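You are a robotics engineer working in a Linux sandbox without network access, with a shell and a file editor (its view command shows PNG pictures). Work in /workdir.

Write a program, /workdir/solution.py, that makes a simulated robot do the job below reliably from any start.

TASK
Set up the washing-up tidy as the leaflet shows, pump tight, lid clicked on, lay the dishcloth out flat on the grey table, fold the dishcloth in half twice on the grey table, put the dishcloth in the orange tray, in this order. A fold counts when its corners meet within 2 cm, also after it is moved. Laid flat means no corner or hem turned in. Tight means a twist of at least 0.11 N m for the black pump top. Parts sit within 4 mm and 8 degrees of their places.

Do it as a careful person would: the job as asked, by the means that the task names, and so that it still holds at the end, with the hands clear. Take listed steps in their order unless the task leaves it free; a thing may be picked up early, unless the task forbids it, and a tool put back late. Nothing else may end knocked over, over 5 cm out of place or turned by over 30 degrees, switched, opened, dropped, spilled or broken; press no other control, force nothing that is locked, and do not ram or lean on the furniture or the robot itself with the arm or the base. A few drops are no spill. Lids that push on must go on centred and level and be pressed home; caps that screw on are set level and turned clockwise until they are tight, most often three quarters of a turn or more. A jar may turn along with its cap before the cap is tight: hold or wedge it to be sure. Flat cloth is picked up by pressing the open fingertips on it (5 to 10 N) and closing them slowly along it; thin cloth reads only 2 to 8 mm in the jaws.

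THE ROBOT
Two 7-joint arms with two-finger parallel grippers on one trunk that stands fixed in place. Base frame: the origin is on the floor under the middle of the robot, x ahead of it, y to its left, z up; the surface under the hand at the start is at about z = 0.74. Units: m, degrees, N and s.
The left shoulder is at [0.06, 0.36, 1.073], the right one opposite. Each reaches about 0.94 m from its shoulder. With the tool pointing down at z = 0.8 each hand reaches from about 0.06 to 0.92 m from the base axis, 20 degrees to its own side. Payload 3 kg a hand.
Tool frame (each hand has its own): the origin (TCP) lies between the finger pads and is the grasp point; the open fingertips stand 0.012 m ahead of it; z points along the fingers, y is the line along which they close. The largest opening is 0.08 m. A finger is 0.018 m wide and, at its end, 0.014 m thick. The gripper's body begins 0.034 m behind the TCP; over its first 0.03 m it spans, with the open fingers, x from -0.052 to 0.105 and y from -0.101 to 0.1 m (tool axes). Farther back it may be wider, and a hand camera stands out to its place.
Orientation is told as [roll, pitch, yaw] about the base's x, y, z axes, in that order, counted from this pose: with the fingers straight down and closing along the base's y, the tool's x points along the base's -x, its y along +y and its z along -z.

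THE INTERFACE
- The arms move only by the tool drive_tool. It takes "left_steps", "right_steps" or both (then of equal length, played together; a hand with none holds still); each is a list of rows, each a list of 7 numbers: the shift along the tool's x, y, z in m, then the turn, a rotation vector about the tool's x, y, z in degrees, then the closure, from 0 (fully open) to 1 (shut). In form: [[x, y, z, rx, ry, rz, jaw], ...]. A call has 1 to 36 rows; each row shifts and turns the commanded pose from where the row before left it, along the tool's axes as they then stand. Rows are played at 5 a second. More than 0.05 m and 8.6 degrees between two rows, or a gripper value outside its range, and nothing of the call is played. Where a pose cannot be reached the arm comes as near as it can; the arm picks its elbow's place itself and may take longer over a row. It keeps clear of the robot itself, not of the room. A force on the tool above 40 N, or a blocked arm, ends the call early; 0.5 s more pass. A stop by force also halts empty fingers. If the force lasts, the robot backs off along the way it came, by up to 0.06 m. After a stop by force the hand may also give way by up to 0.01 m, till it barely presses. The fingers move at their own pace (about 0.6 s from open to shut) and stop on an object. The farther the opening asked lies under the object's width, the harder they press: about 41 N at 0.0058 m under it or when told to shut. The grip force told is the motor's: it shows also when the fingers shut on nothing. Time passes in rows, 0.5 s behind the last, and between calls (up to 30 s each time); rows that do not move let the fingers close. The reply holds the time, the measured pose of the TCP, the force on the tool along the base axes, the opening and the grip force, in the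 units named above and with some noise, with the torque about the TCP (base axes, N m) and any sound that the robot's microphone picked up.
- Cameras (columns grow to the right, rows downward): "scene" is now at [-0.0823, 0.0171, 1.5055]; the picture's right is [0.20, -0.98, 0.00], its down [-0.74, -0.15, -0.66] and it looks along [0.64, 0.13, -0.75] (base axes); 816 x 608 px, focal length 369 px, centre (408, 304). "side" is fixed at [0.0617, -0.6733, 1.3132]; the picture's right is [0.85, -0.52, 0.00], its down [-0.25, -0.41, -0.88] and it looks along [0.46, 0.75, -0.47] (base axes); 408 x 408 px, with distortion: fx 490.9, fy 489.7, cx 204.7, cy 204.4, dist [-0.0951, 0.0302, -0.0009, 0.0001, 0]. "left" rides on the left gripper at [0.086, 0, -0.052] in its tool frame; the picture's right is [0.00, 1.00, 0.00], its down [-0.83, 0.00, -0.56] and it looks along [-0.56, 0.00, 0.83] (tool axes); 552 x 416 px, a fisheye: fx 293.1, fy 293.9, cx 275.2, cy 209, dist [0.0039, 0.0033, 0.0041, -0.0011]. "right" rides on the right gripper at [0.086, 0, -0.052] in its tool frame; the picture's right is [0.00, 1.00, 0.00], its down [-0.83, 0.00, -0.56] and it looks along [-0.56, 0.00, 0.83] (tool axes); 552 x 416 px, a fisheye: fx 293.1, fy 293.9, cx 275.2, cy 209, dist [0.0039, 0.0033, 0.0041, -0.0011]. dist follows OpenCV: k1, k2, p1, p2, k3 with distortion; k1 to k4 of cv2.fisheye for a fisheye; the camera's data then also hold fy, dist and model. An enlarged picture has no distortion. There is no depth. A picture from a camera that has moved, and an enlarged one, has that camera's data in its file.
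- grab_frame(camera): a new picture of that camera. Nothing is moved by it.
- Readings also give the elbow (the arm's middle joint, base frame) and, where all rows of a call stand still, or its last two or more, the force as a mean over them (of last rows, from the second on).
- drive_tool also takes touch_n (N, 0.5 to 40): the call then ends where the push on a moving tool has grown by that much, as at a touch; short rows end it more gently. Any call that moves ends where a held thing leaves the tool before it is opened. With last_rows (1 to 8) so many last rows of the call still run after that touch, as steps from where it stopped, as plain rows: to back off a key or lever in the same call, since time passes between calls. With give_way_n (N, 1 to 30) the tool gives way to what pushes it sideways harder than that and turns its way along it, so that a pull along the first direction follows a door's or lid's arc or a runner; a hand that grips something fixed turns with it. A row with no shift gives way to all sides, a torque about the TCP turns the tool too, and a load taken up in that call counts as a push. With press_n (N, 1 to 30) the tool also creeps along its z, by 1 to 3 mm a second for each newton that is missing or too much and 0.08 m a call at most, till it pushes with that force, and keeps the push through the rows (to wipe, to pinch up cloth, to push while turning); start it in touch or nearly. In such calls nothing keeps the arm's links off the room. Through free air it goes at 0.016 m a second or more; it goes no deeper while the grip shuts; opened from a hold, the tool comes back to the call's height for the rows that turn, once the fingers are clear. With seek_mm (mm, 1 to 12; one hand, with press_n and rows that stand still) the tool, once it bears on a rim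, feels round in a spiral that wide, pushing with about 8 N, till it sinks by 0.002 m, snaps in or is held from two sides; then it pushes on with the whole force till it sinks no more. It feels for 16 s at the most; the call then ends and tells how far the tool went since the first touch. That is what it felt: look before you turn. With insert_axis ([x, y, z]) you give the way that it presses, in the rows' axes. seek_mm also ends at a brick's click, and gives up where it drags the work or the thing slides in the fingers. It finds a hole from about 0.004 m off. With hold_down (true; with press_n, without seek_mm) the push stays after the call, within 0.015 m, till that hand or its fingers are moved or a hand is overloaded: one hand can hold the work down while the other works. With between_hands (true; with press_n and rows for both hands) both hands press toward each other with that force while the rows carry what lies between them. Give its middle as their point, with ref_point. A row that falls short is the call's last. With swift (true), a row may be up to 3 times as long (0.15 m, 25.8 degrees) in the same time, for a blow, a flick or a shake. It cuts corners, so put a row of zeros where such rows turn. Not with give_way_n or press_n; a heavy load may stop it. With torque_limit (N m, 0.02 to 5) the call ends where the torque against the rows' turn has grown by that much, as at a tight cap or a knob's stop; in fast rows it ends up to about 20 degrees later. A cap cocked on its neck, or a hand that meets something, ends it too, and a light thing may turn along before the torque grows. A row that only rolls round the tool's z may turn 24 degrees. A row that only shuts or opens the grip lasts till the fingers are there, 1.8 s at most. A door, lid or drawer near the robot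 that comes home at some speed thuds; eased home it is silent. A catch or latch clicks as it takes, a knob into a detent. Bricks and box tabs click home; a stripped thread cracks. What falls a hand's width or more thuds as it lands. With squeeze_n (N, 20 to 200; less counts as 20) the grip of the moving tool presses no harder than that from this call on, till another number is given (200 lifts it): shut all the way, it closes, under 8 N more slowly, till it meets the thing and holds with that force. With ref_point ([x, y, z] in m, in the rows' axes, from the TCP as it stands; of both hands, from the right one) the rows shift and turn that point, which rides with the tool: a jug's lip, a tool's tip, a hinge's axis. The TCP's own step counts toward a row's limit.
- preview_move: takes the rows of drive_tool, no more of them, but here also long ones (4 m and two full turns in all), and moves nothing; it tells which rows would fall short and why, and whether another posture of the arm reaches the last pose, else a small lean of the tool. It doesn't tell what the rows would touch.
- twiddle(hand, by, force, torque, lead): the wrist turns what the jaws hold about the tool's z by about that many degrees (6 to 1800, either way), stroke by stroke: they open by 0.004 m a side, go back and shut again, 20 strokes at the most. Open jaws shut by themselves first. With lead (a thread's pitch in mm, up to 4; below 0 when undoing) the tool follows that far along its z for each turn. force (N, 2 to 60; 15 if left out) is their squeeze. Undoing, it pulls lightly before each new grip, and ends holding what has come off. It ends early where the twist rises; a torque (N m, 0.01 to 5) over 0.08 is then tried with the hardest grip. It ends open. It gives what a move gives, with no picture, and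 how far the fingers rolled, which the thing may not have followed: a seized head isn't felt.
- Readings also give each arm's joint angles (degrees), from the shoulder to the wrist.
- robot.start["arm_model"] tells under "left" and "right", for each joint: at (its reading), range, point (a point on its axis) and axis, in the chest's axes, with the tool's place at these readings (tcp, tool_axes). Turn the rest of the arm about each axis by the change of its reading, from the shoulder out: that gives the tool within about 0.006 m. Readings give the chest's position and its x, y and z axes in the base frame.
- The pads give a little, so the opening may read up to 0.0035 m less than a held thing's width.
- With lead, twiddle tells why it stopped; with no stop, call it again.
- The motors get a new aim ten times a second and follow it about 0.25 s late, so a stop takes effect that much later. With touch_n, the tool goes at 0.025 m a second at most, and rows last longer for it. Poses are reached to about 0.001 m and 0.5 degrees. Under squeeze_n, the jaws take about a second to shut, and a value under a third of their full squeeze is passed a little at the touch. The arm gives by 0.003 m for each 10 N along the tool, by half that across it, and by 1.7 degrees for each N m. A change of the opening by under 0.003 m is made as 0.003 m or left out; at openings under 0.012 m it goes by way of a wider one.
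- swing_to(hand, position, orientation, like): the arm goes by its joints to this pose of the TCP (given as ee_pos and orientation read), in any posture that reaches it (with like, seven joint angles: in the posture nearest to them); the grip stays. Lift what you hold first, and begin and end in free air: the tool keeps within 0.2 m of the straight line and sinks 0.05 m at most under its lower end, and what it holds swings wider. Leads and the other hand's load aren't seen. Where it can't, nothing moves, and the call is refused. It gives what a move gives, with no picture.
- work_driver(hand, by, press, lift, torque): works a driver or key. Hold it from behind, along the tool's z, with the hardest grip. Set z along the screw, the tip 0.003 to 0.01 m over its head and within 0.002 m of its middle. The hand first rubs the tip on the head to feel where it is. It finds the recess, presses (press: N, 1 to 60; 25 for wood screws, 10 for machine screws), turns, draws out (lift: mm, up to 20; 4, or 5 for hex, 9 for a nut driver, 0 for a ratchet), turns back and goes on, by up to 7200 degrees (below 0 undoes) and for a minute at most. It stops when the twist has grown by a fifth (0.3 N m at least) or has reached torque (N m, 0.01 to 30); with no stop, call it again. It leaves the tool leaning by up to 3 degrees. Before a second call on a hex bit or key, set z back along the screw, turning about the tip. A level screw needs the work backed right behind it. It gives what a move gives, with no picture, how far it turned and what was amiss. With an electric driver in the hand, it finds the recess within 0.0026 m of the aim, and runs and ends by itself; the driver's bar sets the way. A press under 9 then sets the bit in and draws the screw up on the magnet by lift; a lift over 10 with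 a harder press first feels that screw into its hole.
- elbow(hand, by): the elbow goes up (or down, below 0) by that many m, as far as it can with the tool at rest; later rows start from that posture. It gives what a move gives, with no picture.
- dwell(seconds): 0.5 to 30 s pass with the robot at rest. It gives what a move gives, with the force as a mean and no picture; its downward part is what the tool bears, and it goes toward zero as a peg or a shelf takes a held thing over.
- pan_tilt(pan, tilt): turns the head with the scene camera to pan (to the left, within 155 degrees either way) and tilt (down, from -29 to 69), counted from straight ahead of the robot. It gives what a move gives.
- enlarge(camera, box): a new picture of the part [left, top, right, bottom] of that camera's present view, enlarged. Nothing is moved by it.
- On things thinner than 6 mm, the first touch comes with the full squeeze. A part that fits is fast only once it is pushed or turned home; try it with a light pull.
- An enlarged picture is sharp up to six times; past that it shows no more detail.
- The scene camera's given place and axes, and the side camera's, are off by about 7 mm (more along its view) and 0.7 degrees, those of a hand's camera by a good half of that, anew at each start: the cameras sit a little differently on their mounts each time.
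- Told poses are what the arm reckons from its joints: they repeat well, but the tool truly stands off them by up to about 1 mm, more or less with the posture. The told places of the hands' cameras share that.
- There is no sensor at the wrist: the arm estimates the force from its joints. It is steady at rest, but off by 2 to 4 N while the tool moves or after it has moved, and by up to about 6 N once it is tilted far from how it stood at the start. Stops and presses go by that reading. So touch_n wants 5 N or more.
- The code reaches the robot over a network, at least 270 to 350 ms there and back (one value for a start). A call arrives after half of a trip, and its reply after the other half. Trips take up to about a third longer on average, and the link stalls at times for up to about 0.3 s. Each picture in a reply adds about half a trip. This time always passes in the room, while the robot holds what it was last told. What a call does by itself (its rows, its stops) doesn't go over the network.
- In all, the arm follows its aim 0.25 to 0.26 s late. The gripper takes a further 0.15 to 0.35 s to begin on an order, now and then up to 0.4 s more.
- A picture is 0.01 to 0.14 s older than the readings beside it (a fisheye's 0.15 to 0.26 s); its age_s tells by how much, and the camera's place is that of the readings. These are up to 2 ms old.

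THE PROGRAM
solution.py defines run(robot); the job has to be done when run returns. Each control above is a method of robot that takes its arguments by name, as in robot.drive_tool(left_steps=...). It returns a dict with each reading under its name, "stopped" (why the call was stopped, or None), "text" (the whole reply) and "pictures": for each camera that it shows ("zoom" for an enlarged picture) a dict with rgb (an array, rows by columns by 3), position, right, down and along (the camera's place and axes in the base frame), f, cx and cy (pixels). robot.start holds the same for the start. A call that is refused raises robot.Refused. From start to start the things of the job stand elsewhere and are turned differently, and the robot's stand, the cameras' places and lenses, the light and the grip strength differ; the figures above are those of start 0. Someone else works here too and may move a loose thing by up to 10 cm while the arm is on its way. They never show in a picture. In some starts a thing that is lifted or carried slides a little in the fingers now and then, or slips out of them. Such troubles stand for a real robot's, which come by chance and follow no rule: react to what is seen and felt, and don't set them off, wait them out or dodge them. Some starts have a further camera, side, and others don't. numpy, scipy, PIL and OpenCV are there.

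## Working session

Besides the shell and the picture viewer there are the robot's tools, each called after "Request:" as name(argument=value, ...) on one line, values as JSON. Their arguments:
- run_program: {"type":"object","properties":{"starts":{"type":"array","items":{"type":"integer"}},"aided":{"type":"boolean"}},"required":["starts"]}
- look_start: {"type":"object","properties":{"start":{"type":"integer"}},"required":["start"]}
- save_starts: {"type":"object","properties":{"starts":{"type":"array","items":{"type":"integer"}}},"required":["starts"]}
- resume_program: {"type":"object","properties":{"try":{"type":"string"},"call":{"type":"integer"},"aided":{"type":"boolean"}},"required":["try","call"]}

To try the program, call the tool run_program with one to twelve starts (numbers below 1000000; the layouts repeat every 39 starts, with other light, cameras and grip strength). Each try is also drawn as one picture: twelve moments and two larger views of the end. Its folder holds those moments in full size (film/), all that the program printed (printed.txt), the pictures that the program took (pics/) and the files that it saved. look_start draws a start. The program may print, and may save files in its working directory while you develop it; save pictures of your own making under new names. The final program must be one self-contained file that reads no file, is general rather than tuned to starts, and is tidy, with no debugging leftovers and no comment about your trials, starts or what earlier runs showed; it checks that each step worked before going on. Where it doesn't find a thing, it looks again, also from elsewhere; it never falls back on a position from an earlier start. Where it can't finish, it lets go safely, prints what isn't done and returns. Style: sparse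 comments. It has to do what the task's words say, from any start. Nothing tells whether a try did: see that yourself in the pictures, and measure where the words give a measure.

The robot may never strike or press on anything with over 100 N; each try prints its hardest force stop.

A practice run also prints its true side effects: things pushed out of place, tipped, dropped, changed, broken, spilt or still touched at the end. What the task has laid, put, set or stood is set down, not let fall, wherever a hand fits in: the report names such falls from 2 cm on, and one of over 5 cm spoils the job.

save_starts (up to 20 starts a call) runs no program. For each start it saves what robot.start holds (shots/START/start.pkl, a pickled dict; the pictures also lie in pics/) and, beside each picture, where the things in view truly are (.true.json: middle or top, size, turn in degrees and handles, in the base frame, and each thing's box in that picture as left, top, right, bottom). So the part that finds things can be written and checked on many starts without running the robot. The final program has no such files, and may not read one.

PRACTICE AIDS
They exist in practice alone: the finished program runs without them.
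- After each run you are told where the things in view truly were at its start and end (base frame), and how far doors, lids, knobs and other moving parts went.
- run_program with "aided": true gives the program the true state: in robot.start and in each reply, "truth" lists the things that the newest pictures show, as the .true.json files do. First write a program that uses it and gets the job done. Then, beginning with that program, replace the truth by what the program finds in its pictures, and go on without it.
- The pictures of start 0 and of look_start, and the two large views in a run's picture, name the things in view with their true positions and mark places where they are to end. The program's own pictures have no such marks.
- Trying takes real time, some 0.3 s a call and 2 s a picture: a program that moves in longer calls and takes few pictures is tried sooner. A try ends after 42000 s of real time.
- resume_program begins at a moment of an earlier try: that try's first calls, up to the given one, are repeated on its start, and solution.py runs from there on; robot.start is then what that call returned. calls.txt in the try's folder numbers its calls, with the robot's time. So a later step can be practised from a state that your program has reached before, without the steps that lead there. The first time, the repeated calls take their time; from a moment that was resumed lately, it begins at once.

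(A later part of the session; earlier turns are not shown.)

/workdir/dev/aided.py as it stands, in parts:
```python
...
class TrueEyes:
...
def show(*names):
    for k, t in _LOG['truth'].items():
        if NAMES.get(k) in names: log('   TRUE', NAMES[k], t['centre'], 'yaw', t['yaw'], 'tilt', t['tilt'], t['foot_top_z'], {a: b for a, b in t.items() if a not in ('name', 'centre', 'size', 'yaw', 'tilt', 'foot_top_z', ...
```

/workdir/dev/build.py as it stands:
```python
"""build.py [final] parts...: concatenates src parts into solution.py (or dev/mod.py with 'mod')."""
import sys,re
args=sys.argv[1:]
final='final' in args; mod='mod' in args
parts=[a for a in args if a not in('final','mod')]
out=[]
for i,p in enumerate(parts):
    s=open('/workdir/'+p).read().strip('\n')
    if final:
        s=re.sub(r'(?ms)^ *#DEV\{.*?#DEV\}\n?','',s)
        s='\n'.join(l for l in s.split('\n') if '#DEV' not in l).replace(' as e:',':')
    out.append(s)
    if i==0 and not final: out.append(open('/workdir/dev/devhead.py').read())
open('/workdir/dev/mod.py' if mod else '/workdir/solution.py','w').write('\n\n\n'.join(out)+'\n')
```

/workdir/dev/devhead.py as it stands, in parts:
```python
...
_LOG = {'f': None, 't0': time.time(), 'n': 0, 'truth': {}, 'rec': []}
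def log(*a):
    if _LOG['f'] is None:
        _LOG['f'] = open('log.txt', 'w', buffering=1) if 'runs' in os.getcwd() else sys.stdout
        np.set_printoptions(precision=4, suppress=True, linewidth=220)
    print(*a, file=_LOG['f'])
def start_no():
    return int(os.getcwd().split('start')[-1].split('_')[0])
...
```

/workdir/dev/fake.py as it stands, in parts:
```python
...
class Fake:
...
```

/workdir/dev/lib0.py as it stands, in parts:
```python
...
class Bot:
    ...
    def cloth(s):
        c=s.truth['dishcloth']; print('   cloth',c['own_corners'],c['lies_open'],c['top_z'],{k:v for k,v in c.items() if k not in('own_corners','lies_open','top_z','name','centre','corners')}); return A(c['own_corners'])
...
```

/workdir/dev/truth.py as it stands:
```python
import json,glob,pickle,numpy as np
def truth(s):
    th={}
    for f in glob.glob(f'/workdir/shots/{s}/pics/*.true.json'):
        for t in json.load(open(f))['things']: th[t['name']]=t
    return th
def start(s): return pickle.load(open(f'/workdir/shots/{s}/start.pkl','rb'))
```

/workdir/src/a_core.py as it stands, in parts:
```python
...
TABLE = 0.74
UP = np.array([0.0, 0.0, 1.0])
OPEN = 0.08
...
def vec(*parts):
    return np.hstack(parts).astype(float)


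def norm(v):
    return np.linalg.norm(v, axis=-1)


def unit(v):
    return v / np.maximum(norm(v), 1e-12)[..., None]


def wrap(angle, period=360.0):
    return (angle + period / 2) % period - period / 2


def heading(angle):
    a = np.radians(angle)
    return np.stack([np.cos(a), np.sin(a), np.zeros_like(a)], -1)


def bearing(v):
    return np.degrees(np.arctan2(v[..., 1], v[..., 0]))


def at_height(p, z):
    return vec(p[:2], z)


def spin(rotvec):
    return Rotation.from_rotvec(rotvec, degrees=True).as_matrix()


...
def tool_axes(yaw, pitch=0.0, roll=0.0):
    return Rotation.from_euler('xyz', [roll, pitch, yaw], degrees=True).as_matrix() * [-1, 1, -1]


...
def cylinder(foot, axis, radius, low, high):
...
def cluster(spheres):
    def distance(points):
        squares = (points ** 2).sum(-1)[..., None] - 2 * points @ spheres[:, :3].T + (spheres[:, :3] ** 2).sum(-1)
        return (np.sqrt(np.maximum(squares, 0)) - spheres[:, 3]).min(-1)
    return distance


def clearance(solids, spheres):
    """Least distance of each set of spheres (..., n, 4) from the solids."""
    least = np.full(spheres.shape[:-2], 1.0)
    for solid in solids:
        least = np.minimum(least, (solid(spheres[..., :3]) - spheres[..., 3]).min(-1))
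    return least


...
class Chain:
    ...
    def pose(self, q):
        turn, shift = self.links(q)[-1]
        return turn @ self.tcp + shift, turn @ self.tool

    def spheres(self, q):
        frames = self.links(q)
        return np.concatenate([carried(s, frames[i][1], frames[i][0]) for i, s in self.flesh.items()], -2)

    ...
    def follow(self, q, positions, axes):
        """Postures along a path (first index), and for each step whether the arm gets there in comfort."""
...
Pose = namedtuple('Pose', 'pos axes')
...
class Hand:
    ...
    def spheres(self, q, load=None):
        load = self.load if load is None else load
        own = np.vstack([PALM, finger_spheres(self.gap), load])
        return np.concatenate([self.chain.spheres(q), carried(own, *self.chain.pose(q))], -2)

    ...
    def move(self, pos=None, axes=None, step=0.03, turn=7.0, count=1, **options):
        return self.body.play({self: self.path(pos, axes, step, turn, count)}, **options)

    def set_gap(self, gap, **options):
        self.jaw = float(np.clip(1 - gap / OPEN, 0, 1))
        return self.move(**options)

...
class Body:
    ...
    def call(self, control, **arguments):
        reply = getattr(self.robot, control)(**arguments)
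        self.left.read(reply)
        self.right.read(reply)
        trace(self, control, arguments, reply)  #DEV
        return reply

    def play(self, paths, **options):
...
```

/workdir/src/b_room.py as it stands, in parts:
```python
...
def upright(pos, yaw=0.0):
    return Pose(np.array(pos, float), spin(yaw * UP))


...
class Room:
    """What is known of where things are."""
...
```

```bash
cd /workdir; cat > src/c_view.py <<'E'
# ---------------------------------------------------------------- pictures

LENS_AT = vec(0.086, 0, -0.052)
CLEAR_SIGHT = unit(vec(-0.375, 0, 0.927))  # middle of what a hand camera sees past the fingers


class View:
    """A picture and its camera; `mount` corrects the camera's place and turn in the frame `holder`."""

    def __init__(self, picture, holder=np.eye(3), mount=np.zeros(6)):
        self.rgb = np.asarray(picture['rgb'], np.float32)
        self.told = Pose(vec(picture['position']), Rotation.from_matrix(np.c_[picture['right'], picture['down'], picture['along']]).as_matrix())
        self.focal = vec(picture['f'], picture.get('fy', picture['f']))
        self.centre = vec(picture['cx'], picture['cy'])
        self.fisheye = np.r_[1, picture['dist']][::-1] if picture.get('model') == 'fisheye' else None
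        self.holder = holder
        self.correct(mount)

    def correct(self, mount):
        self.pos = self.told.pos + self.holder @ mount[:3]
        self.axes = spin(self.holder @ mount[3:]) @ self.told.axes

    def project(self, points):
        d = (points - self.pos) @ self.axes
        if self.fisheye is None:
            return self.centre + self.focal * d[..., :2] / np.maximum(d[..., 2:], 1e-6)
        off = np.maximum(norm(d[..., :2]), 1e-9)
        angle = np.arctan2(off, d[..., 2])
        return self.centre + self.focal * d[..., :2] * (angle * np.polyval(self.fisheye, angle ** 2) / off)[..., None]

    def rays(self, pixels):
        flat = (pixels - self.centre) / self.focal
        depth = np.ones(flat.shape[:-1])
        if self.fisheye is not None:
            angle = off = np.maximum(norm(flat), 1e-9)
            for _ in range(4):
                angle = off / np.polyval(self.fisheye, angle ** 2)
            depth = off / np.tan(angle)
        return unit(np.concatenate([flat, depth[..., None]], -1)) @ self.axes.T

    def on_plane(self, pixels, z):
        rays = self.rays(pixels)
        return self.pos + rays * ((z - self.pos[2]) / rays[..., 2])[..., None]

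    def sample(self, points, image=None):
        pixels = self.project(points).astype(np.float32)
        return cv2.remap(self.rgb if image is None else image, pixels[..., 0], pixels[..., 1], cv2.INTER_LINEAR)


def ground_grid(centre, half, step, yaw=0.0):
    """Points of a level square, rows running against its x and columns against its y."""
    line = -np.arange(-half, half + step / 2, step)
    return centre + line[:, None, None] * heading(yaw) + line[None, :, None] * heading(yaw + 90)


def viewpoints(target, distance, leans=(0, 10, 20), yaws=np.arange(-180, 180, 15.0)):
    options = []
    for lean in leans:
        for yaw in yaws:
            axes = tool_axes(yaw, 22 - lean)
            options.append((target - axes @ (distance * CLEAR_SIGHT + LENS_AT), axes, abs(lean - leans[0]) / 10, None))
    return options
E
cat > dev/cl0.py <<'E'
CLOTH = (0.33, 0.28)
Tip = namedtuple('Tip', 'pos inward fill')
Pinch = namedtuple('Pinch', 'pos inward opening')


def disc(radius):
    return cv2.getStructuringElement(cv2.MORPH_ELLIPSE, (2 * radius + 1,) * 2)


class Outline:
    STEP = 0.001

    def __init__(self, view, centre, half=0.3):
        self.grid = ground_grid(at_height(centre, TABLE + 0.003), half, self.STEP)
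        self.image = view.sample(self.grid)
        red, green, blue = np.log(cv2.GaussianBlur(self.image, (0, 0), 1.0) + 6).transpose(2, 0, 1)
        tint, warmth = green - (red + blue) / 2, green - red
        grey = (np.abs(tint - 0.015) < 0.05) & (np.abs(warmth) < 0.25) & (green > 3.5)
        tint, warmth = tint - np.median(tint[grey]), warmth - np.median(warmth[grey])
        cells = cv2.morphologyEx(((tint > 0.17) & (warmth > 0.15)).astype(np.uint8), cv2.MORPH_OPEN, disc(1))
        mask = cv2.dilate(cells, disc(10)) & (tint > 0.055) & (warmth > 0.03)
        mask = cv2.morphologyEx(cv2.morphologyEx(mask, cv2.MORPH_CLOSE, disc(4)), cv2.MORPH_OPEN, disc(2))
        contours = cv2.findContours(mask, cv2.RETR_EXTERNAL, cv2.CHAIN_APPROX_NONE)[0]
        contour = max(contours, key=cv2.contourArea)
        self.mask = cv2.drawContours(np.zeros_like(mask), [contour], 0, 1, -1)
        self.index = contour[:, 0, 1], contour[:, 0, 0]
        self.edge = self.grid[self.index]
        self.area = self.mask.sum() * self.STEP ** 2
        self.centre = self.grid[self.mask > 0].mean(0)

    def tips(self):
        kernel = disc(26).astype(np.float32)
        fill = cv2.filter2D(self.mask.astype(np.float32), -1, kernel / kernel.sum())[self.index]
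        tips = []
        for i in np.flatnonzero((fill <= ndimage.minimum_filter1d(fill, 51, mode='wrap')) & (fill < 0.42)):
            near = (self.mask > 0) & (norm(self.grid - self.edge[i]) < 0.04)
            if all(norm(self.edge[i] - tip.pos) > 0.02 for tip in tips):
                tips.append(Tip(self.edge[i], unit(self.grid[near].mean(0) - self.edge[i]), fill[i]))
        return tips


def cloth_truth(say=None):
    c = _LOG['truth']['dishcloth']
    if say is not None: log('CLOTH', say, c['own_corners'], c['lies_open'], c['top_z'], {k: v for k, v in c.items() if k not in ('own_corners', 'lies_open', 'top_z', 'name', 'centre', 'corners', 'box')} or '')
    return np.array(c['own_corners']), c['lies_open']


class Laundry:
    def __init__(self, body, room):
        self.body, self.room = body, room
        self.hands = body.left, body.right
        self.n = 0
        self.lane = room.wall - 0.459 - 0.17
        self.centre = vec(room.front + 0.19, self.lane, TABLE)

    def solids(self):
        return self.room.solids('cloth')

    def park(self, hand):
        pos = vec(0.4, self.lane + 0.36 * hand.side, 1.08)
        if norm(hand.pos - pos) > 0.03:
            options = [(pos, tool_axes(yaw), abs(yaw) / 50, None) for yaw in (0, -20, 20)]
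            hand.swing(hand.stations(options, self.solids(), hand.gap, 0.0), self.solids())

    def look(self, hand, tag=''):
        r = self.body.call('grab_frame', camera=hand.name)
        return View(r['pictures'][hand.name], hand.axes)

    def survey(self, tag, centre=None):
        hand = self.body.right
        centre = self.centre if centre is None else centre
        self.park(hand.other)
        hand.swing(hand.stations(viewpoints(centre, 0.45), self.solids(), hand.gap, 0.0), self.solids())
        r = self.body.call('enlarge', camera=hand.name, box=[110, 0, 440, 295])
        outline = Outline(View(r['pictures']['zoom']), centre)
        C, op = cloth_truth(tag)
        im = outline.image[..., ::-1].astype(np.uint8).copy(); self.n += 1
        px = lambda p: (int((outline.grid[0, 0, 1] - p[1]) * 1000), int((outline.grid[0, 0, 0] - p[0]) * 1000))
        for i, c in enumerate(C): cv2.circle(im, px(c), 3, (0, 0, 255), -1); cv2.putText(im, str(i), px(c), 0, 0.5, (0, 255, 255))
        for t in outline.tips(): cv2.line(im, px(t.pos), px(t.pos - 0.015 * t.inward), (255, 0, 0), 2)
        cv2.putText(im, '%s %.2f' % (tag, op), (5, 40), 0, 0.7, (0, 255, 255), 2)
        cv2.imwrite('top%02d.png' % self.n, im)
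        return outline

    def tray_grips(self, pose):
        ahead = max((s * pose.axes[:, 1] for s in (1, -1)), key=lambda a: a[0])
        return at_height(pose.pos - 0.1185 * ahead, TABLE + 0.02), bearing(ahead)

    def slide_tray(self, goal):
        hand, room = self.body.right, self.room
        rim, yaw = self.tray_grips(room.things['tray'])
        end, end_yaw = self.tray_grips(goal)
        hand.set_gap(0.03)
        options = [(rim, tool_axes(yaw + turn), cost, None) for turn, cost in ((-90, 0), (90, 1))]
        station = hand.swing(hand.stations(options, room.solids('cloth', 'tray'), 0.03, 0.07), room.solids('cloth'))
        self.look(hand)
        hand.move(station.pos, touch_n=8)
        hand.set_gap(0)
        hand.move(end, spin((end_yaw - yaw) * UP) @ station.axes, step=0.02, turn=3)
        self.look(hand); show('tray')
        hand.set_gap(0.03)
        hand.move(hand.pos + 0.1 * UP)
        room.things['tray'] = goal

    def pinch(self, pinches, turns={}, leans={}, force=7):
        """Both hands hover, go down and pinch; returns the hands that hold cloth."""
        self.body.play({h: [(h.aim.pos, h.aim.axes, 1 - p.opening / OPEN)] for h, p in pinches.items()})
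        stations = {}
        for hand, p in sorted(pinches.items(), key=lambda item: item[0].side):
            others = [cylinder(q.pos, UP, 0.045, 0.03, 0.3) for h, q in pinches.items() if h is not hand and h not in stations]
            options = []
            for flip in (-90, 90):
                for skew in (0,) if hand in leans else (0, -15, 15, -30, 30, -45, 45):
                    yaw = bearing(p.inward) + flip + skew
                    middle = wrap(yaw + turns.get(hand, 0) / 2 + 30 * hand.side)
                    for pitch in (0, -15, 15, -30, 30):
                        axes = tool_axes(yaw, pitch)
                        cost = abs(skew) / 15 + abs(pitch) / 15 + (middle / 90) ** 2
                        if hand in leans:
                            cost = norm(-at_height(axes[:, 2], 0) - leans[hand]) * 12 + (middle / 120) ** 2
                        options.append((at_height(p.pos, TABLE + 0.021), axes, cost, (skew, pitch)))
            stations[hand] = hand.swing(hand.stations(options, self.solids() + others, p.opening, 0.07), self.solids())
            log('   pinch', hand.name, p.pos, 'dir %.0f' % bearing(p.inward), stations[hand].tag, 'yaw %.0f' % (bearing(-stations[hand].axes[:, 0])))
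        self.duet({h: [(at_height(s.pos, TABLE + 0.02), s.axes)] for h, s in stations.items()}, step=0.02)
        for h in stations: self.look(h)
        self.body.play({h: h.path(at_height(s.pos, TABLE + 0.0135), count=2) for h, s in stations.items()})
        self.body.play({h: h.path(count=3) + [(h.aim.pos, h.aim.axes, 1.0)] for h in stations}, press_n=force)
        if any(h.gap > 0.012 for h in stations):
            self.body.play({h: h.path(count=2) for h in stations})
        return [h for h in stations if h.gap > 0.0008]

    def duet(self, ways, step=0.03, turn=7.0, check=True, **options):
        paths = {hand: [] for hand in ways}
        for goals in zip(*ways.values()):
            starts = {hand: paths[hand][-1] if paths[hand] else hand.aim for hand in ways}
            count = max(len(hand.path(*goal, step, turn, start=starts[hand])) for hand, goal in zip(ways, goals))
            for hand, goal in zip(ways, goals):
                paths[hand] += hand.path(*goal, step, turn, count, starts[hand])
        if check:
            S = {}
            for hand, poses in paths.items():
                q, fine = hand.chain.follow(hand.q, np.array([p[0] for p in poses]), np.array([p[1] for p in poses]))
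                S[hand] = hand.spheres(q)
                room = clearance(self.solids()[1:], S[hand]).min()
                if not fine.all() or room < 0.005: log('   WARN', hand.name, 'fine', fine.astype(int), 'room %.3f' % room, np.round(q[-1]))
            if len(S) == 2:
                gap = min(clearance([cluster(a)], b) for a, b in zip(*S.values()))
                if gap < 0.01: log('   WARN hands %.3f' % gap)
        return self.body.play(paths, **options)

    def release(self, hands, opening=0.06):
        self.body.play({h: [(h.aim.pos, h.aim.axes, 1 - opening / OPEN)] for h in hands})
        if any(h.gap < opening - 0.01 for h in hands):
            self.body.play({h: h.path(count=2) for h in hands})
        self.duet({h: [(at_height(h.aim.pos, max(h.aim.pos[2] + 0.03, TABLE + 0.1)), None)] for h in hands}, check=False)

    def drag_one(self, hand):
        x, y = self.room.front, self.lane
        hand.move(hand.pos + 0.1 * UP)
        self.duet({hand: [(vec(min(x + 0.36, 0.72), y - 0.1 * hand.side, 1.19), None), (vec(x + 0.3, y - 0.07 * hand.side, 1.1), None), (vec(x + 0.04, y + 0.13 * hand.side, 0.78), None)]})
        self.release([hand])

    def spread(self, tips, edge):
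        left, right = self.hands
        tips = dict(zip(self.hands, sorted(tips, key=lambda t: -t.pos[1])))
        across = tips[left].pos - tips[right].pos
        swing = 90 - bearing(across)
        trims = {}
        for hand, tip in tips.items():
            off = wrap(bearing(tip.inward) - bearing(-hand.side * across))
            trims[hand] = np.clip(off, -45, 45) - off
        held = self.pinch({h: Pinch(t.pos + 0.02 * t.inward, t.inward, 0.036) for h, t in tips.items()}, {h: swing + trims[h] for h in tips})
        if len(held) < 2:
            self.release([h for h in tips if h not in held])
            if held:
                self.park(held[0].other); self.drag_one(held[0])
            return
        middle = (left.pos + right.pos) / 2
        swing = 90 - bearing(left.pos - right.pos)
        top = vec(self.room.front + (0.12 if edge else 0.3), self.lane, 1.1)
        ways = {h: [(h.pos + 0.08 * UP, h.aim.axes)] for h in tips}
        for s in np.linspace(0.2, 1, 5):
            for h in tips:
                R = spin(s * swing * UP)
                ways[h].append((middle + 0.08 * UP + s * (top - middle - 0.08 * UP) + R @ (h.pos - middle), R @ h.aim.axes))
        self.duet(ways, step=0.04, turn=8)
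        if min(left.gap, right.gap) > 0.0008:
            if norm(left.pos - right.pos) < 0.2:
                self.duet({h: [(top + vec(0, 0.1 * h.side, 0), None)] for h in tips}, step=0.004, touch_n=5)
            self.duet({h: [(None, spin(trims[h] * UP) @ h.aim.axes)] for h in tips}, turn=8)
            self.duet({h: [(top + vec(0, 0.21 * h.side, 0), None)] for h in tips}, step=0.0035, touch_n=5)
        span = norm(left.pos - right.pos)
        log('   SPAN %.3f' % span); cloth_truth('hang')
        self.body.call('enlarge', camera='scene', box=[300, 170, 620, 410])
        half = span / 2 - 0.003
        x = self.room.front
        depth = 0.2 if span > 0.335 else CLOTH[1] if span > 0.265 else CLOTH[0]
        if edge:
            path = [(x - 0.03, 1.1), (x - 0.03, 0.81), (x + depth - 0.03, 0.79), (x + depth + 0.01, 0.764)]
        else:
            x0 = min(x + 0.385, 0.77)
            path = [(x0, 1.1), (x0, TABLE + depth + 0.02), (x0 - 0.55 * (x0 - x - 0.05), TABLE + 0.5 * depth), (x + 0.09, 0.79), (x + 0.05, 0.764)]
        self.duet({h: [(vec(px, self.lane + half * h.side, pz), None) for px, pz in path] for h in tips}, step=0.03)
        self.release(self.hands)

    def fold(self, starts, ends, geometry, lean, drop, arch, single=None):
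        """starts/ends: the corners, left hand's first."""
        phi, opening, cu, cv = geometry
        along = unit(at_height(starts[0] - starts[1], 0))
        hands = self.hands if single is None else [single[0]]
        pinches, goals = {}, {}
        for hand, a, b in zip(self.hands, starts, ends):
            u, v = unit(at_height(b - a, 0)), -hand.side * along
            if single is not None:
                if hand is not single[0]: continue
                cv = single[1]
            pinches[hand] = Pinch(a + cu * u + cv * v, np.cos(np.radians(phi)) * u + np.sin(np.radians(phi)) * v, opening)
            goals[hand] = b - (cu + opening / 2 * np.cos(np.radians(phi))) * u + (cv + 0.002) * v
        held = self.pinch(pinches, leans={h: np.sin(np.radians(lean)) * h.side * along for h in hands})
        log('   HELD', [h.gap for h in hands])
        if len(held) < len(hands):
            self.release(hands); return False
        ways = {h: [] for h in hands}
        for s in np.linspace(0, 1, 13)[1:]:
            for h in hands:
                a, b = at_height(h.pos, TABLE + 0.014), at_height(goals[h], TABLE + 0.014 + drop)
                ways[h].append((a + s * (b - a) + arch * norm(b - a) / 2 * (1 - abs(2 * s - 1) ** 1.5) * UP, None))
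        self.duet({h: w[:10] for h, w in ways.items()}, step=0.02)
        for h in hands: self.look(h)
        cloth_truth('mid')
        self.duet({h: w[10:] for h, w in ways.items()}, step=0.02)
        self.body.call('enlarge', camera='scene', box=[340, 230, 580, 410])
        cloth_truth('end')
        self.release(hands)
        return True


def run(robot):
    body, room = Body(robot), Room()
    eyes = TrueEyes(body, room)
    k = STARTS.index(start_no())
    try:
        job = Laundry(body, room)
        job.park(body.left); job.park(body.right); eyes.look('scene')
        home = room.things['tray']
        job.slide_tray(upright((min(room.front + 0.42, 0.825) + 0.12, room.wall - 0.459 - 0.325, TABLE), 90))
        centre = room.cloth[:, :3].mean(0)
        for attempt in range(5):
            outline = job.survey('pass%d' % attempt, centre if attempt == 0 else None)
            C, op = cloth_truth()
            sides = norm(C - np.roll(C, 1, 0))
            if op > 0.93 and sides.min() > 0.26 and attempt > 1 or op > 0.97: break
            tips = outline.tips()
            which = [int(norm((C - t.pos)[:, :2]).argmin()) if norm((C - t.pos)[:, :2]).min() < 0.022 else None for t in tips]
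            best = None
            for i, a in enumerate(tips):
                for j, b in enumerate(tips[:i]):
                    d = norm(a.pos - b.pos)
                    score = (which[i] is not None) + (which[j] is not None) + 2 * d - a.fill - b.fill
                    if None not in (which[i], which[j]):
                        score += {0: -3, 1: 2, 2: 0, 3: 2}[abs(which[i] - which[j])] + 0.5 * ({which[i], which[j]} in ({0, 3}, {1, 2}))
                        score -= 30 * (C[which[i], 2] + C[which[j], 2] - 2 * TABLE)
                    if d > 0.16 and (not best or score > best[0]): best = score, i, j
            log('   tips', which, best)
            job.spread([tips[best[1]], tips[best[2]]], edge=k % 2 == 0)
        else:
            job.survey('last')
        C, op = cloth_truth()
        if op < 0.85: return
        geometry = [(0, 0.03, 0.02, 0.02), (0, 0.026, 0.01, 0.018), (45, 0.034, 0.016, 0.016)][k // 2 % 3]
        drop, arch = (0.012, 0.6) if k < 6 else (0.022, 0.8)
        order = np.argsort(-C[:, 1])
        Lc, Rc = (sorted(order[i:i + 2], key=lambda j: -C[j, 0]) for i in (0, 2))
        if not job.fold(C[Lc], C[Rc], geometry, 15 if geometry[0] == 0 else 0, drop, arch):
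            job.survey('missed'); C, op = cloth_truth()
            job.fold(C[Lc], C[Rc], (0, 0.044, 0.022, 0.022), 15, drop, arch)
        outline = job.survey('fold1'); C, op = cloth_truth()
        log('RESULT fold1', geometry, drop, arch, norm(C[Lc] - C[Rc]))
        rect = cv2.boxPoints(cv2.minAreaRect((outline.edge[:, :2] * 1000).astype(np.float32))) / 1000
        rect = np.c_[rect, np.full(4, TABLE)]
        order = np.argsort(-rect[:, 0])
        far, near = (rect[sorted(order[i:i + 2], key=lambda j: -rect[j, 1])] for i in (0, 2))
        geometry = [(0, 0.03, 0.02, 0.018), (0, 0.03, 0.01, 0.018)][k % 2]
        single = (body.right, 0.05) if k % 4 >= 2 else None
        if not job.fold(far, near, geometry, 0 if single else 15, drop + 0.004, arch, single):
            job.survey('missed')
            job.fold(far, near, (0, 0.044, 0.022, 0.02), 0 if single else 15, drop + 0.004, arch, single)
        outline = job.survey('fold2'); C, op = cloth_truth()
        log('RESULT fold2', geometry, single and single[1], norm(C[:, None] - C).max(1))
        corner = C.mean(0); inward = unit(at_height(outline.centre - corner, 0))
        side = heading(bearing(inward) + 45)
        grip = [Pinch(corner + 0.022 * inward, inward, 0.05), Pinch(corner + 0.04 * inward, inward, 0.07), Pinch(outline.centre, side, 0.078), Pinch(corner + 0.035 * inward, heading(bearing(inward) + 90), 0.07)][k // 3]
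        job.park(body.right)
        hand = body.left
        job.pinch({hand: grip})
        hand.move(hand.pos + 0.2 * UP); cloth_truth('lifted')
        body.call('enlarge', camera='scene', box=[340, 200, 580, 380])
        end = job.centre + vec(0, 0, 0.022)
        away = -inward if k // 3 != 2 else np.zeros(3)
        hand.move(end - 0.1 * away + 0.17 * UP); hand.move(end + 0.09 * away, step=0.02)
        job.release([hand])
        job.survey('moved'); C, op = cloth_truth()
        log('RESULT moved', k // 3, norm(C[:, None] - C).max(1))
    except Trouble as e:
        log('TROUBLE', e); print('TROUBLE', e)


STARTS = [11, 9, 0, 10, 12, 15, 16, 19, 14, 7, 4, 17]
E
python3 dev/build.py mod src/a_core.py src/b_room.py src/c_view.py dev/aided.py dev/cl0.py
cat > dev/t1.py <<'E'
import sys; sys.path.insert(0,'/workdir/dev')
from fake import *
import time
for n in map(int,sys.argv[1:]):
    print('=====',n)
    mod.start_no=lambda:n
    f=Fake(n); f.start['pictures']['zoom']=f.start['pictures']['right']
    orig=f.drive_tool
    def dt(**kw):
        r=orig(**kw)
        for h in('left','right'):
            if r[h+'_finger_gap']<0.001: r[h+'_finger_gap']=0.002
        return r
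    f.drive_tool=dt
    t=time.time(); mod.run(f); print('cpu',time.time()-t,'sim',f.t)
E
cd dev/v; python3 ../t1.py 11 12 2>&1 | grep -v "^  #" | cut -c1-200 | head -90
```

```text
===== 11
   TRUE tray [0.512, -0.226, 0.751] yaw -94.0 tilt 0 [0.74, 0.762] 
CLOTH pass0 [[0.535, 0.049, 0.741], [0.5, 0.018, 0.761], [0.539, -0.05, 0.741], [0.661, 0.136, 0.741]] 0.29 0.811 
   tips [3, None, None, None, 2, None] (np.float64(3.8078608197588224), 4, 0)
   pinch right [ 0.5539 -0.0337  0.743 ] dir 50 (0, 0) yaw -40
   pinch left [0.6462 0.111  0.743 ] dir -116 (-45, 0) yaw -71
   SPAN 0.420
CLOTH hang [[0.535, 0.049, 0.741], [0.5, 0.018, 0.761], [0.539, -0.05, 0.741], [0.661, 0.136, 0.741]] 0.29 0.811 
   WARN left fine [1 1 1 1 1 1 1 1 1 1 1 1 1 1 1 0 1 1 1 1 1 1 1 1 1] room 0.028 [ -8.  33.  30. 132. -42.  24.  19.]
   WARN right fine [1 1 1 1 1 1 1 0 0 0 0 0 0 0 0 0 0 0 0 1 1 1 1 1 1] room -0.039 [ 17.  24.  -6. 144.  11.  12.   9.]
CLOTH pass1 [[0.535, 0.049, 0.741], [0.5, 0.018, 0.761], [0.539, -0.05, 0.741], [0.661, 0.136, 0.741]] 0.29 0.811 
   tips [3, None, None, None, 2, None] (np.float64(3.801269096283811), 4, 0)
   pinch right [ 0.5537 -0.033   0.743 ] dir 49 (0, 0) yaw -41
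   pinch left [0.6479 0.1101 0.743 ] dir -122 (-30, -15) yaw -62
   SPAN 0.420
CLOTH hang [[0.535, 0.049, 0.741], [0.5, 0.018, 0.761], [0.539, -0.05, 0.741], [0.661, 0.136, 0.741]] 0.29 0.811 
   WARN left fine [1 1 1 1 1 1 1 1 0 0 0 0 0 0 0 0 0 1 1 1 1 0 0 0 0] room 0.018 [-159.  -30.  178.  138.  -49.   -4.   40.]
   WARN right fine [1 1 1 1 1 1 1 0 0 0 0 0 0 0 0 0 0 0 0 1 1 1 1 1 1] room -0.039 [ 17.  24.  -6. 144.  11.  12.   9.]
CLOTH pass2 [[0.535, 0.049, 0.741], [0.5, 0.018, 0.761], [0.539, -0.05, 0.741], [0.661, 0.136, 0.741]] 0.29 0.811 
   tips [3, None, None, None, 2, None] (np.float64(3.801269096283811), 4, 0)
   pinch right [ 0.5537 -0.033   0.743 ] dir 49 (0, 0) yaw -41
   pinch left [0.6479 0.1101 0.743 ] dir -122 (-30, -15) yaw -62
   SPAN 0.420
CLOTH hang [[0.535, 0.049, 0.741], [0.5, 0.018, 0.761], [0.539, -0.05, 0.741], [0.661, 0.136, 0.741]] 0.29 0.811 
   WARN left fine [1 1 1 1 1 1 1 1 0 0 0 0 0 0 0 0 0 1 1 1 1 0 0 0 0] room 0.018 [-159.  -30.  178.  138.  -49.   -4.   40.]
   WARN right fine [1 1 1 1 1 1 1 0 0 0 0 0 0 0 0 0 0 0 0 1 1 1 1 1 1] room -0.039 [ 17.  24.  -6. 144.  11.  12.   9.]
CLOTH pass3 [[0.535, 0.049, 0.741], [0.5, 0.018, 0.761], [0.539, -0.05, 0.741], [0.661, 0.136, 0.741]] 0.29 0.811 
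   tips [3, None, None, None, 2, None] (np.float64(3.801269096283811), 4, 0)
   pinch right [ 0.5537 -0.033   0.743 ] dir 49 (0, 0) yaw -41
   pinch left [0.6479 0.1101 0.743 ] dir -122 (-30, -15) yaw -62
   SPAN 0.420
CLOTH hang [[0.535, 0.049, 0.741], [0.5, 0.018, 0.761], [0.539, -0.05, 0.741], [0.661, 0.136, 0.741]] 0.29 0.811 
   WARN left fine [1 1 1 1 1 1 1 1 0 0 0 0 0 0 0 0 0 1 1 1 1 0 0 0 0] room 0.018 [-159.  -30.  178.  138.  -49.   -4.   40.]
   WARN right fine [1 1 1 1 1 1 1 0 0 0 0 0 0 0 0 0 0 0 0 1 1 1 1 1 1] room -0.039 [ 17.  24.  -6. 144.  11.  12.   9.]
CLOTH pass4 [[0.535, 0.049, 0.741], [0.5, 0.018, 0.761], [0.539, -0.05, 0.741], [0.661, 0.136, 0.741]] 0.29 0.811 
   tips [3, None, None, None, 2, None] (np.float64(3.801269096283811), 4, 0)
   pinch right [ 0.5537 -0.033   0.743 ] dir 49 (0, 0) yaw -41
   pinch left [0.6479 0.1101 0.743 ] dir -122 (-30, -15) yaw -62
   SPAN 0.420
CLOTH hang [[0.535, 0.049, 0.741], [0.5, 0.018, 0.761], [0.539, -0.05, 0.741], [0.661, 0.136, 0.741]] 0.29 0.811 
   WARN left fine [1 1 1 1 1 1 1 1 0 0 0 0 0 0 0 0 0 1 1 1 1 0 0 0 0] room 0.018 [-159.  -30.  178.  138.  -49.   -4.   40.]
   WARN right fine [1 1 1 1 1 1 1 0 0 0 0 0 0 0 0 0 0 0 0 1 1 1 1 1 1] room -0.039 [ 17.  24.  -6. 144.  11.  12.   9.]
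CLOTH last [[0.535, 0.049, 0.741], [0.5, 0.018, 0.761], [0.539, -0.05, 0.741], [0.661, 0.136, 0.741]] 0.29 0.811 
cpu 5.70721173286438 sim 205.19999999999993
===== 12
   TRUE tray [0.66, -0.208, 0.751] yaw -94.0 tilt 0 [0.74, 0.762] 
CLOTH pass0 [[0.711, 0.038, 0.741], [0.708, -0.05, 0.765], [0.737, -0.059, 0.76], [0.767, 0.116, 0.745]] 0.2 0.819 
   tips [None, 3, None, None, None, 1, 2, None, None] (np.float64(2.9573624247907557), 6, 1)
   pinch right [ 0.7492 -0.0441  0.743 ] dir 84 (15, 0) yaw 9
   pinch left [0.7845 0.0967 0.743 ] dir -55 (30, -15) yaw -115
   WARN left fine [1 1 1 1 1 1 1 1 1 1 1 1] room -0.029 [-37.  49.  90. 102. -40.  70. -40.]
   WARN left fine [1 1 1 1 1 1 1] room -0.046 [-42.  49.  93. 106. -40.  71. -42.]
   WARN left fine [1] room -0.046 [-42.  49.  93. 106. -40.  71. -42.]
   WARN left fine [1 1 1 1 1 1 1 1 1 1 1 1 1 1 1 1 1 1 1 1 1 1 1 1 1 1 1 1 1 1 1 1] room -0.105 [-61.  52. 101. 115. -40.  73. -48.]
   SPAN 0.420
CLOTH hang [[0.711, 0.038, 0.741], [0.708, -0.05, 0.765], [0.737, -0.059, 0.76], [0.767, 0.116, 0.745]] 0.2 0.819 
   WARN left fine [1 1 1 1 1 1 1 1 1 1 1 1 1 1 1 1 1 1 1 1 1 1 1 1 1] room -0.149 [-35.  70.  59. 102. -60.  47. -53.]
   WARN right fine [1 1 1 1 1 1 1 1 1 1 1 1 1 1 1 1 1 1 1 1 1 1 1 1 1] room -0.035 [ 10.  38.  -3. 114.   4.  28. -19.]
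CLOTH pass1 [[0.711, 0.038, 0.741], [0.708, -0.05, 0.765], [0.737, -0.059, 0.76], [0.767, 0.116, 0.745]] 0.2 0.819 
   tips [None, 3, None, None, None, 1, 2, None, None] (np.float64(2.963793289124862), 6, 1)
   pinch right [ 0.7487 -0.0441  0.743 ] dir 84 (15, 0) yaw 9
   pinch left [0.7842 0.0968 0.743 ] dir -54 (30, -15) yaw -114
   WARN left fine [1 1 1 1 1 1 1 1 1 1 1 1] room -0.022 [-37.  45.  89. 103. -36.  68. -42.]
   WARN left fine [1 1 1 1 1 1 1] room -0.038 [-43.  45.  91. 106. -36.  68. -43.]
   WARN left fine [1] room -0.038 [-43.  45.  91. 106. -36.  68. -43.]
   WARN left fine [1 1 1 1 1 1 1 1 1 1 1 1 1 1 1 1 1 1 1 1 1 1 1 1 1 1 1 1 1 1 1 1] room -0.096 [-62.  49. 100. 115. -37.  71. -50.]
   SPAN 0.420
CLOTH hang [[0.711, 0.038, 0.741], [0.708, -0.05, 0.765], [0.737, -0.059, 0.76], [0.767, 0.116, 0.745]] 0.2 0.819 
   WARN left fine [1 1 1 1 1 1 1 1 1 1 1 1 1 1 1 1 1 1 1 1 1 1 1 1 1] room -0.142 [-33.  67.  56. 102. -55.  44. -54.]
   WARN right fine [1 1 1 1 1 1 1 1 1 1 1 1 1 1 1 1 1 1 1 1 1 1 1 1 1] room -0.035 [ 10.  38.  -3. 114.   4.  28. -19.]
CLOTH pass2 [[0.711, 0.038, 0.741], [0.708, -0.05, 0.765], [0.737, -0.059, 0.76], [0.767, 0.116, 0.745]] 0.2 0.819 
   tips [None, 3, None, None, None, 1, 2, None, None] (np.float64(2.963793289124862), 6, 1)
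   pinch right [ 0.7487 -0.0441  0.743 ] dir 84 (15, 0) yaw 9
   pinch left [0.7842 0.0968 0.743 ] dir -54 (30, -15) yaw -114
   WARN left fine [1 1 1 1 1 1 1 1 1 1 1 1] room -0.022 [-37.  45.  89. 103. -36.  68. -42.]
   WARN left fine [1 1 1 1 1 1 1] room -0.038 [-43.  45.  91. 106. -36.  68. -43.]
   WARN left fine [1] room -0.038 [-43.  45.  91. 106. -36.  68. -43.]
   WARN left fine [1 1 1 1 1 1 1 1 1 1 1 1 1 1 1 1 1 1 1 1 1 1 1 1 1 1 1 1 1 1 1 1] room -0.096 [-62.  49. 100. 115. -37.  71. -50.]
   SPAN 0.420
CLOTH hang [[0.711, 0.038, 0.741], [0.708, -0.05, 0.765], [0.737, -0.059, 0.76], [0.767, 0.116, 0.745]] 0.2 0.819 
   WARN left fine [1 1 1 1 1 1 1 1 1 1 1 1 1 1 1 1 1 1 1 1 1 1 1 1 1] room -0.142 [-33.  67.  56. 102. -55.  44. -54.]
   WARN right fine [1 1 1 1 1 1 1 1 1 1 1 1 1 1 1 1 1 1 1 1 1 1 1 1 1] room -0.035 [ 10.  38.  -3. 114.   4.  28. -19.]
CLOTH pass3 [[0.711, 0.038, 0.741], [0.708, -0.05, 0.765], [0.737, -0.059, 0.76], [0.767, 0.116, 0.745]] 0.2 0.819 
   tips [None, 3, None, None, None, 1, 2, None, None] (np.float64(2.963793289124862), 6, 1)
   pinch right [ 0.7487 -0.0441  0.743 ] dir 84 (15, 0) yaw 9
   pinch left [0.7842 0.0968 0.743 ] dir -54 (30, -15) yaw -114
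   WARN left fine [1 1 1 1 1 1 1 1 1 1 1 1] room -0.022 [-37.  45.  89. 103. -36.  68. -42.]
   WARN left fine [1 1 1 1 1 1 1] room -0.038 [-43.  45.  91. 106. -36.  68. -43.]
   WARN left fine [1] room -0.038 [-43.  45.  91. 106. -36.  68. -43.]
   WARN left fine [1 1 1 1 1 1 1 1 1 1 1 1 1 1 1 1 1 1 1 1 1 1 1 1 1 1 1 1 1 1 1 1] room -0.096 [-62.  49. 100. 115. -37.  71. -50.]
```

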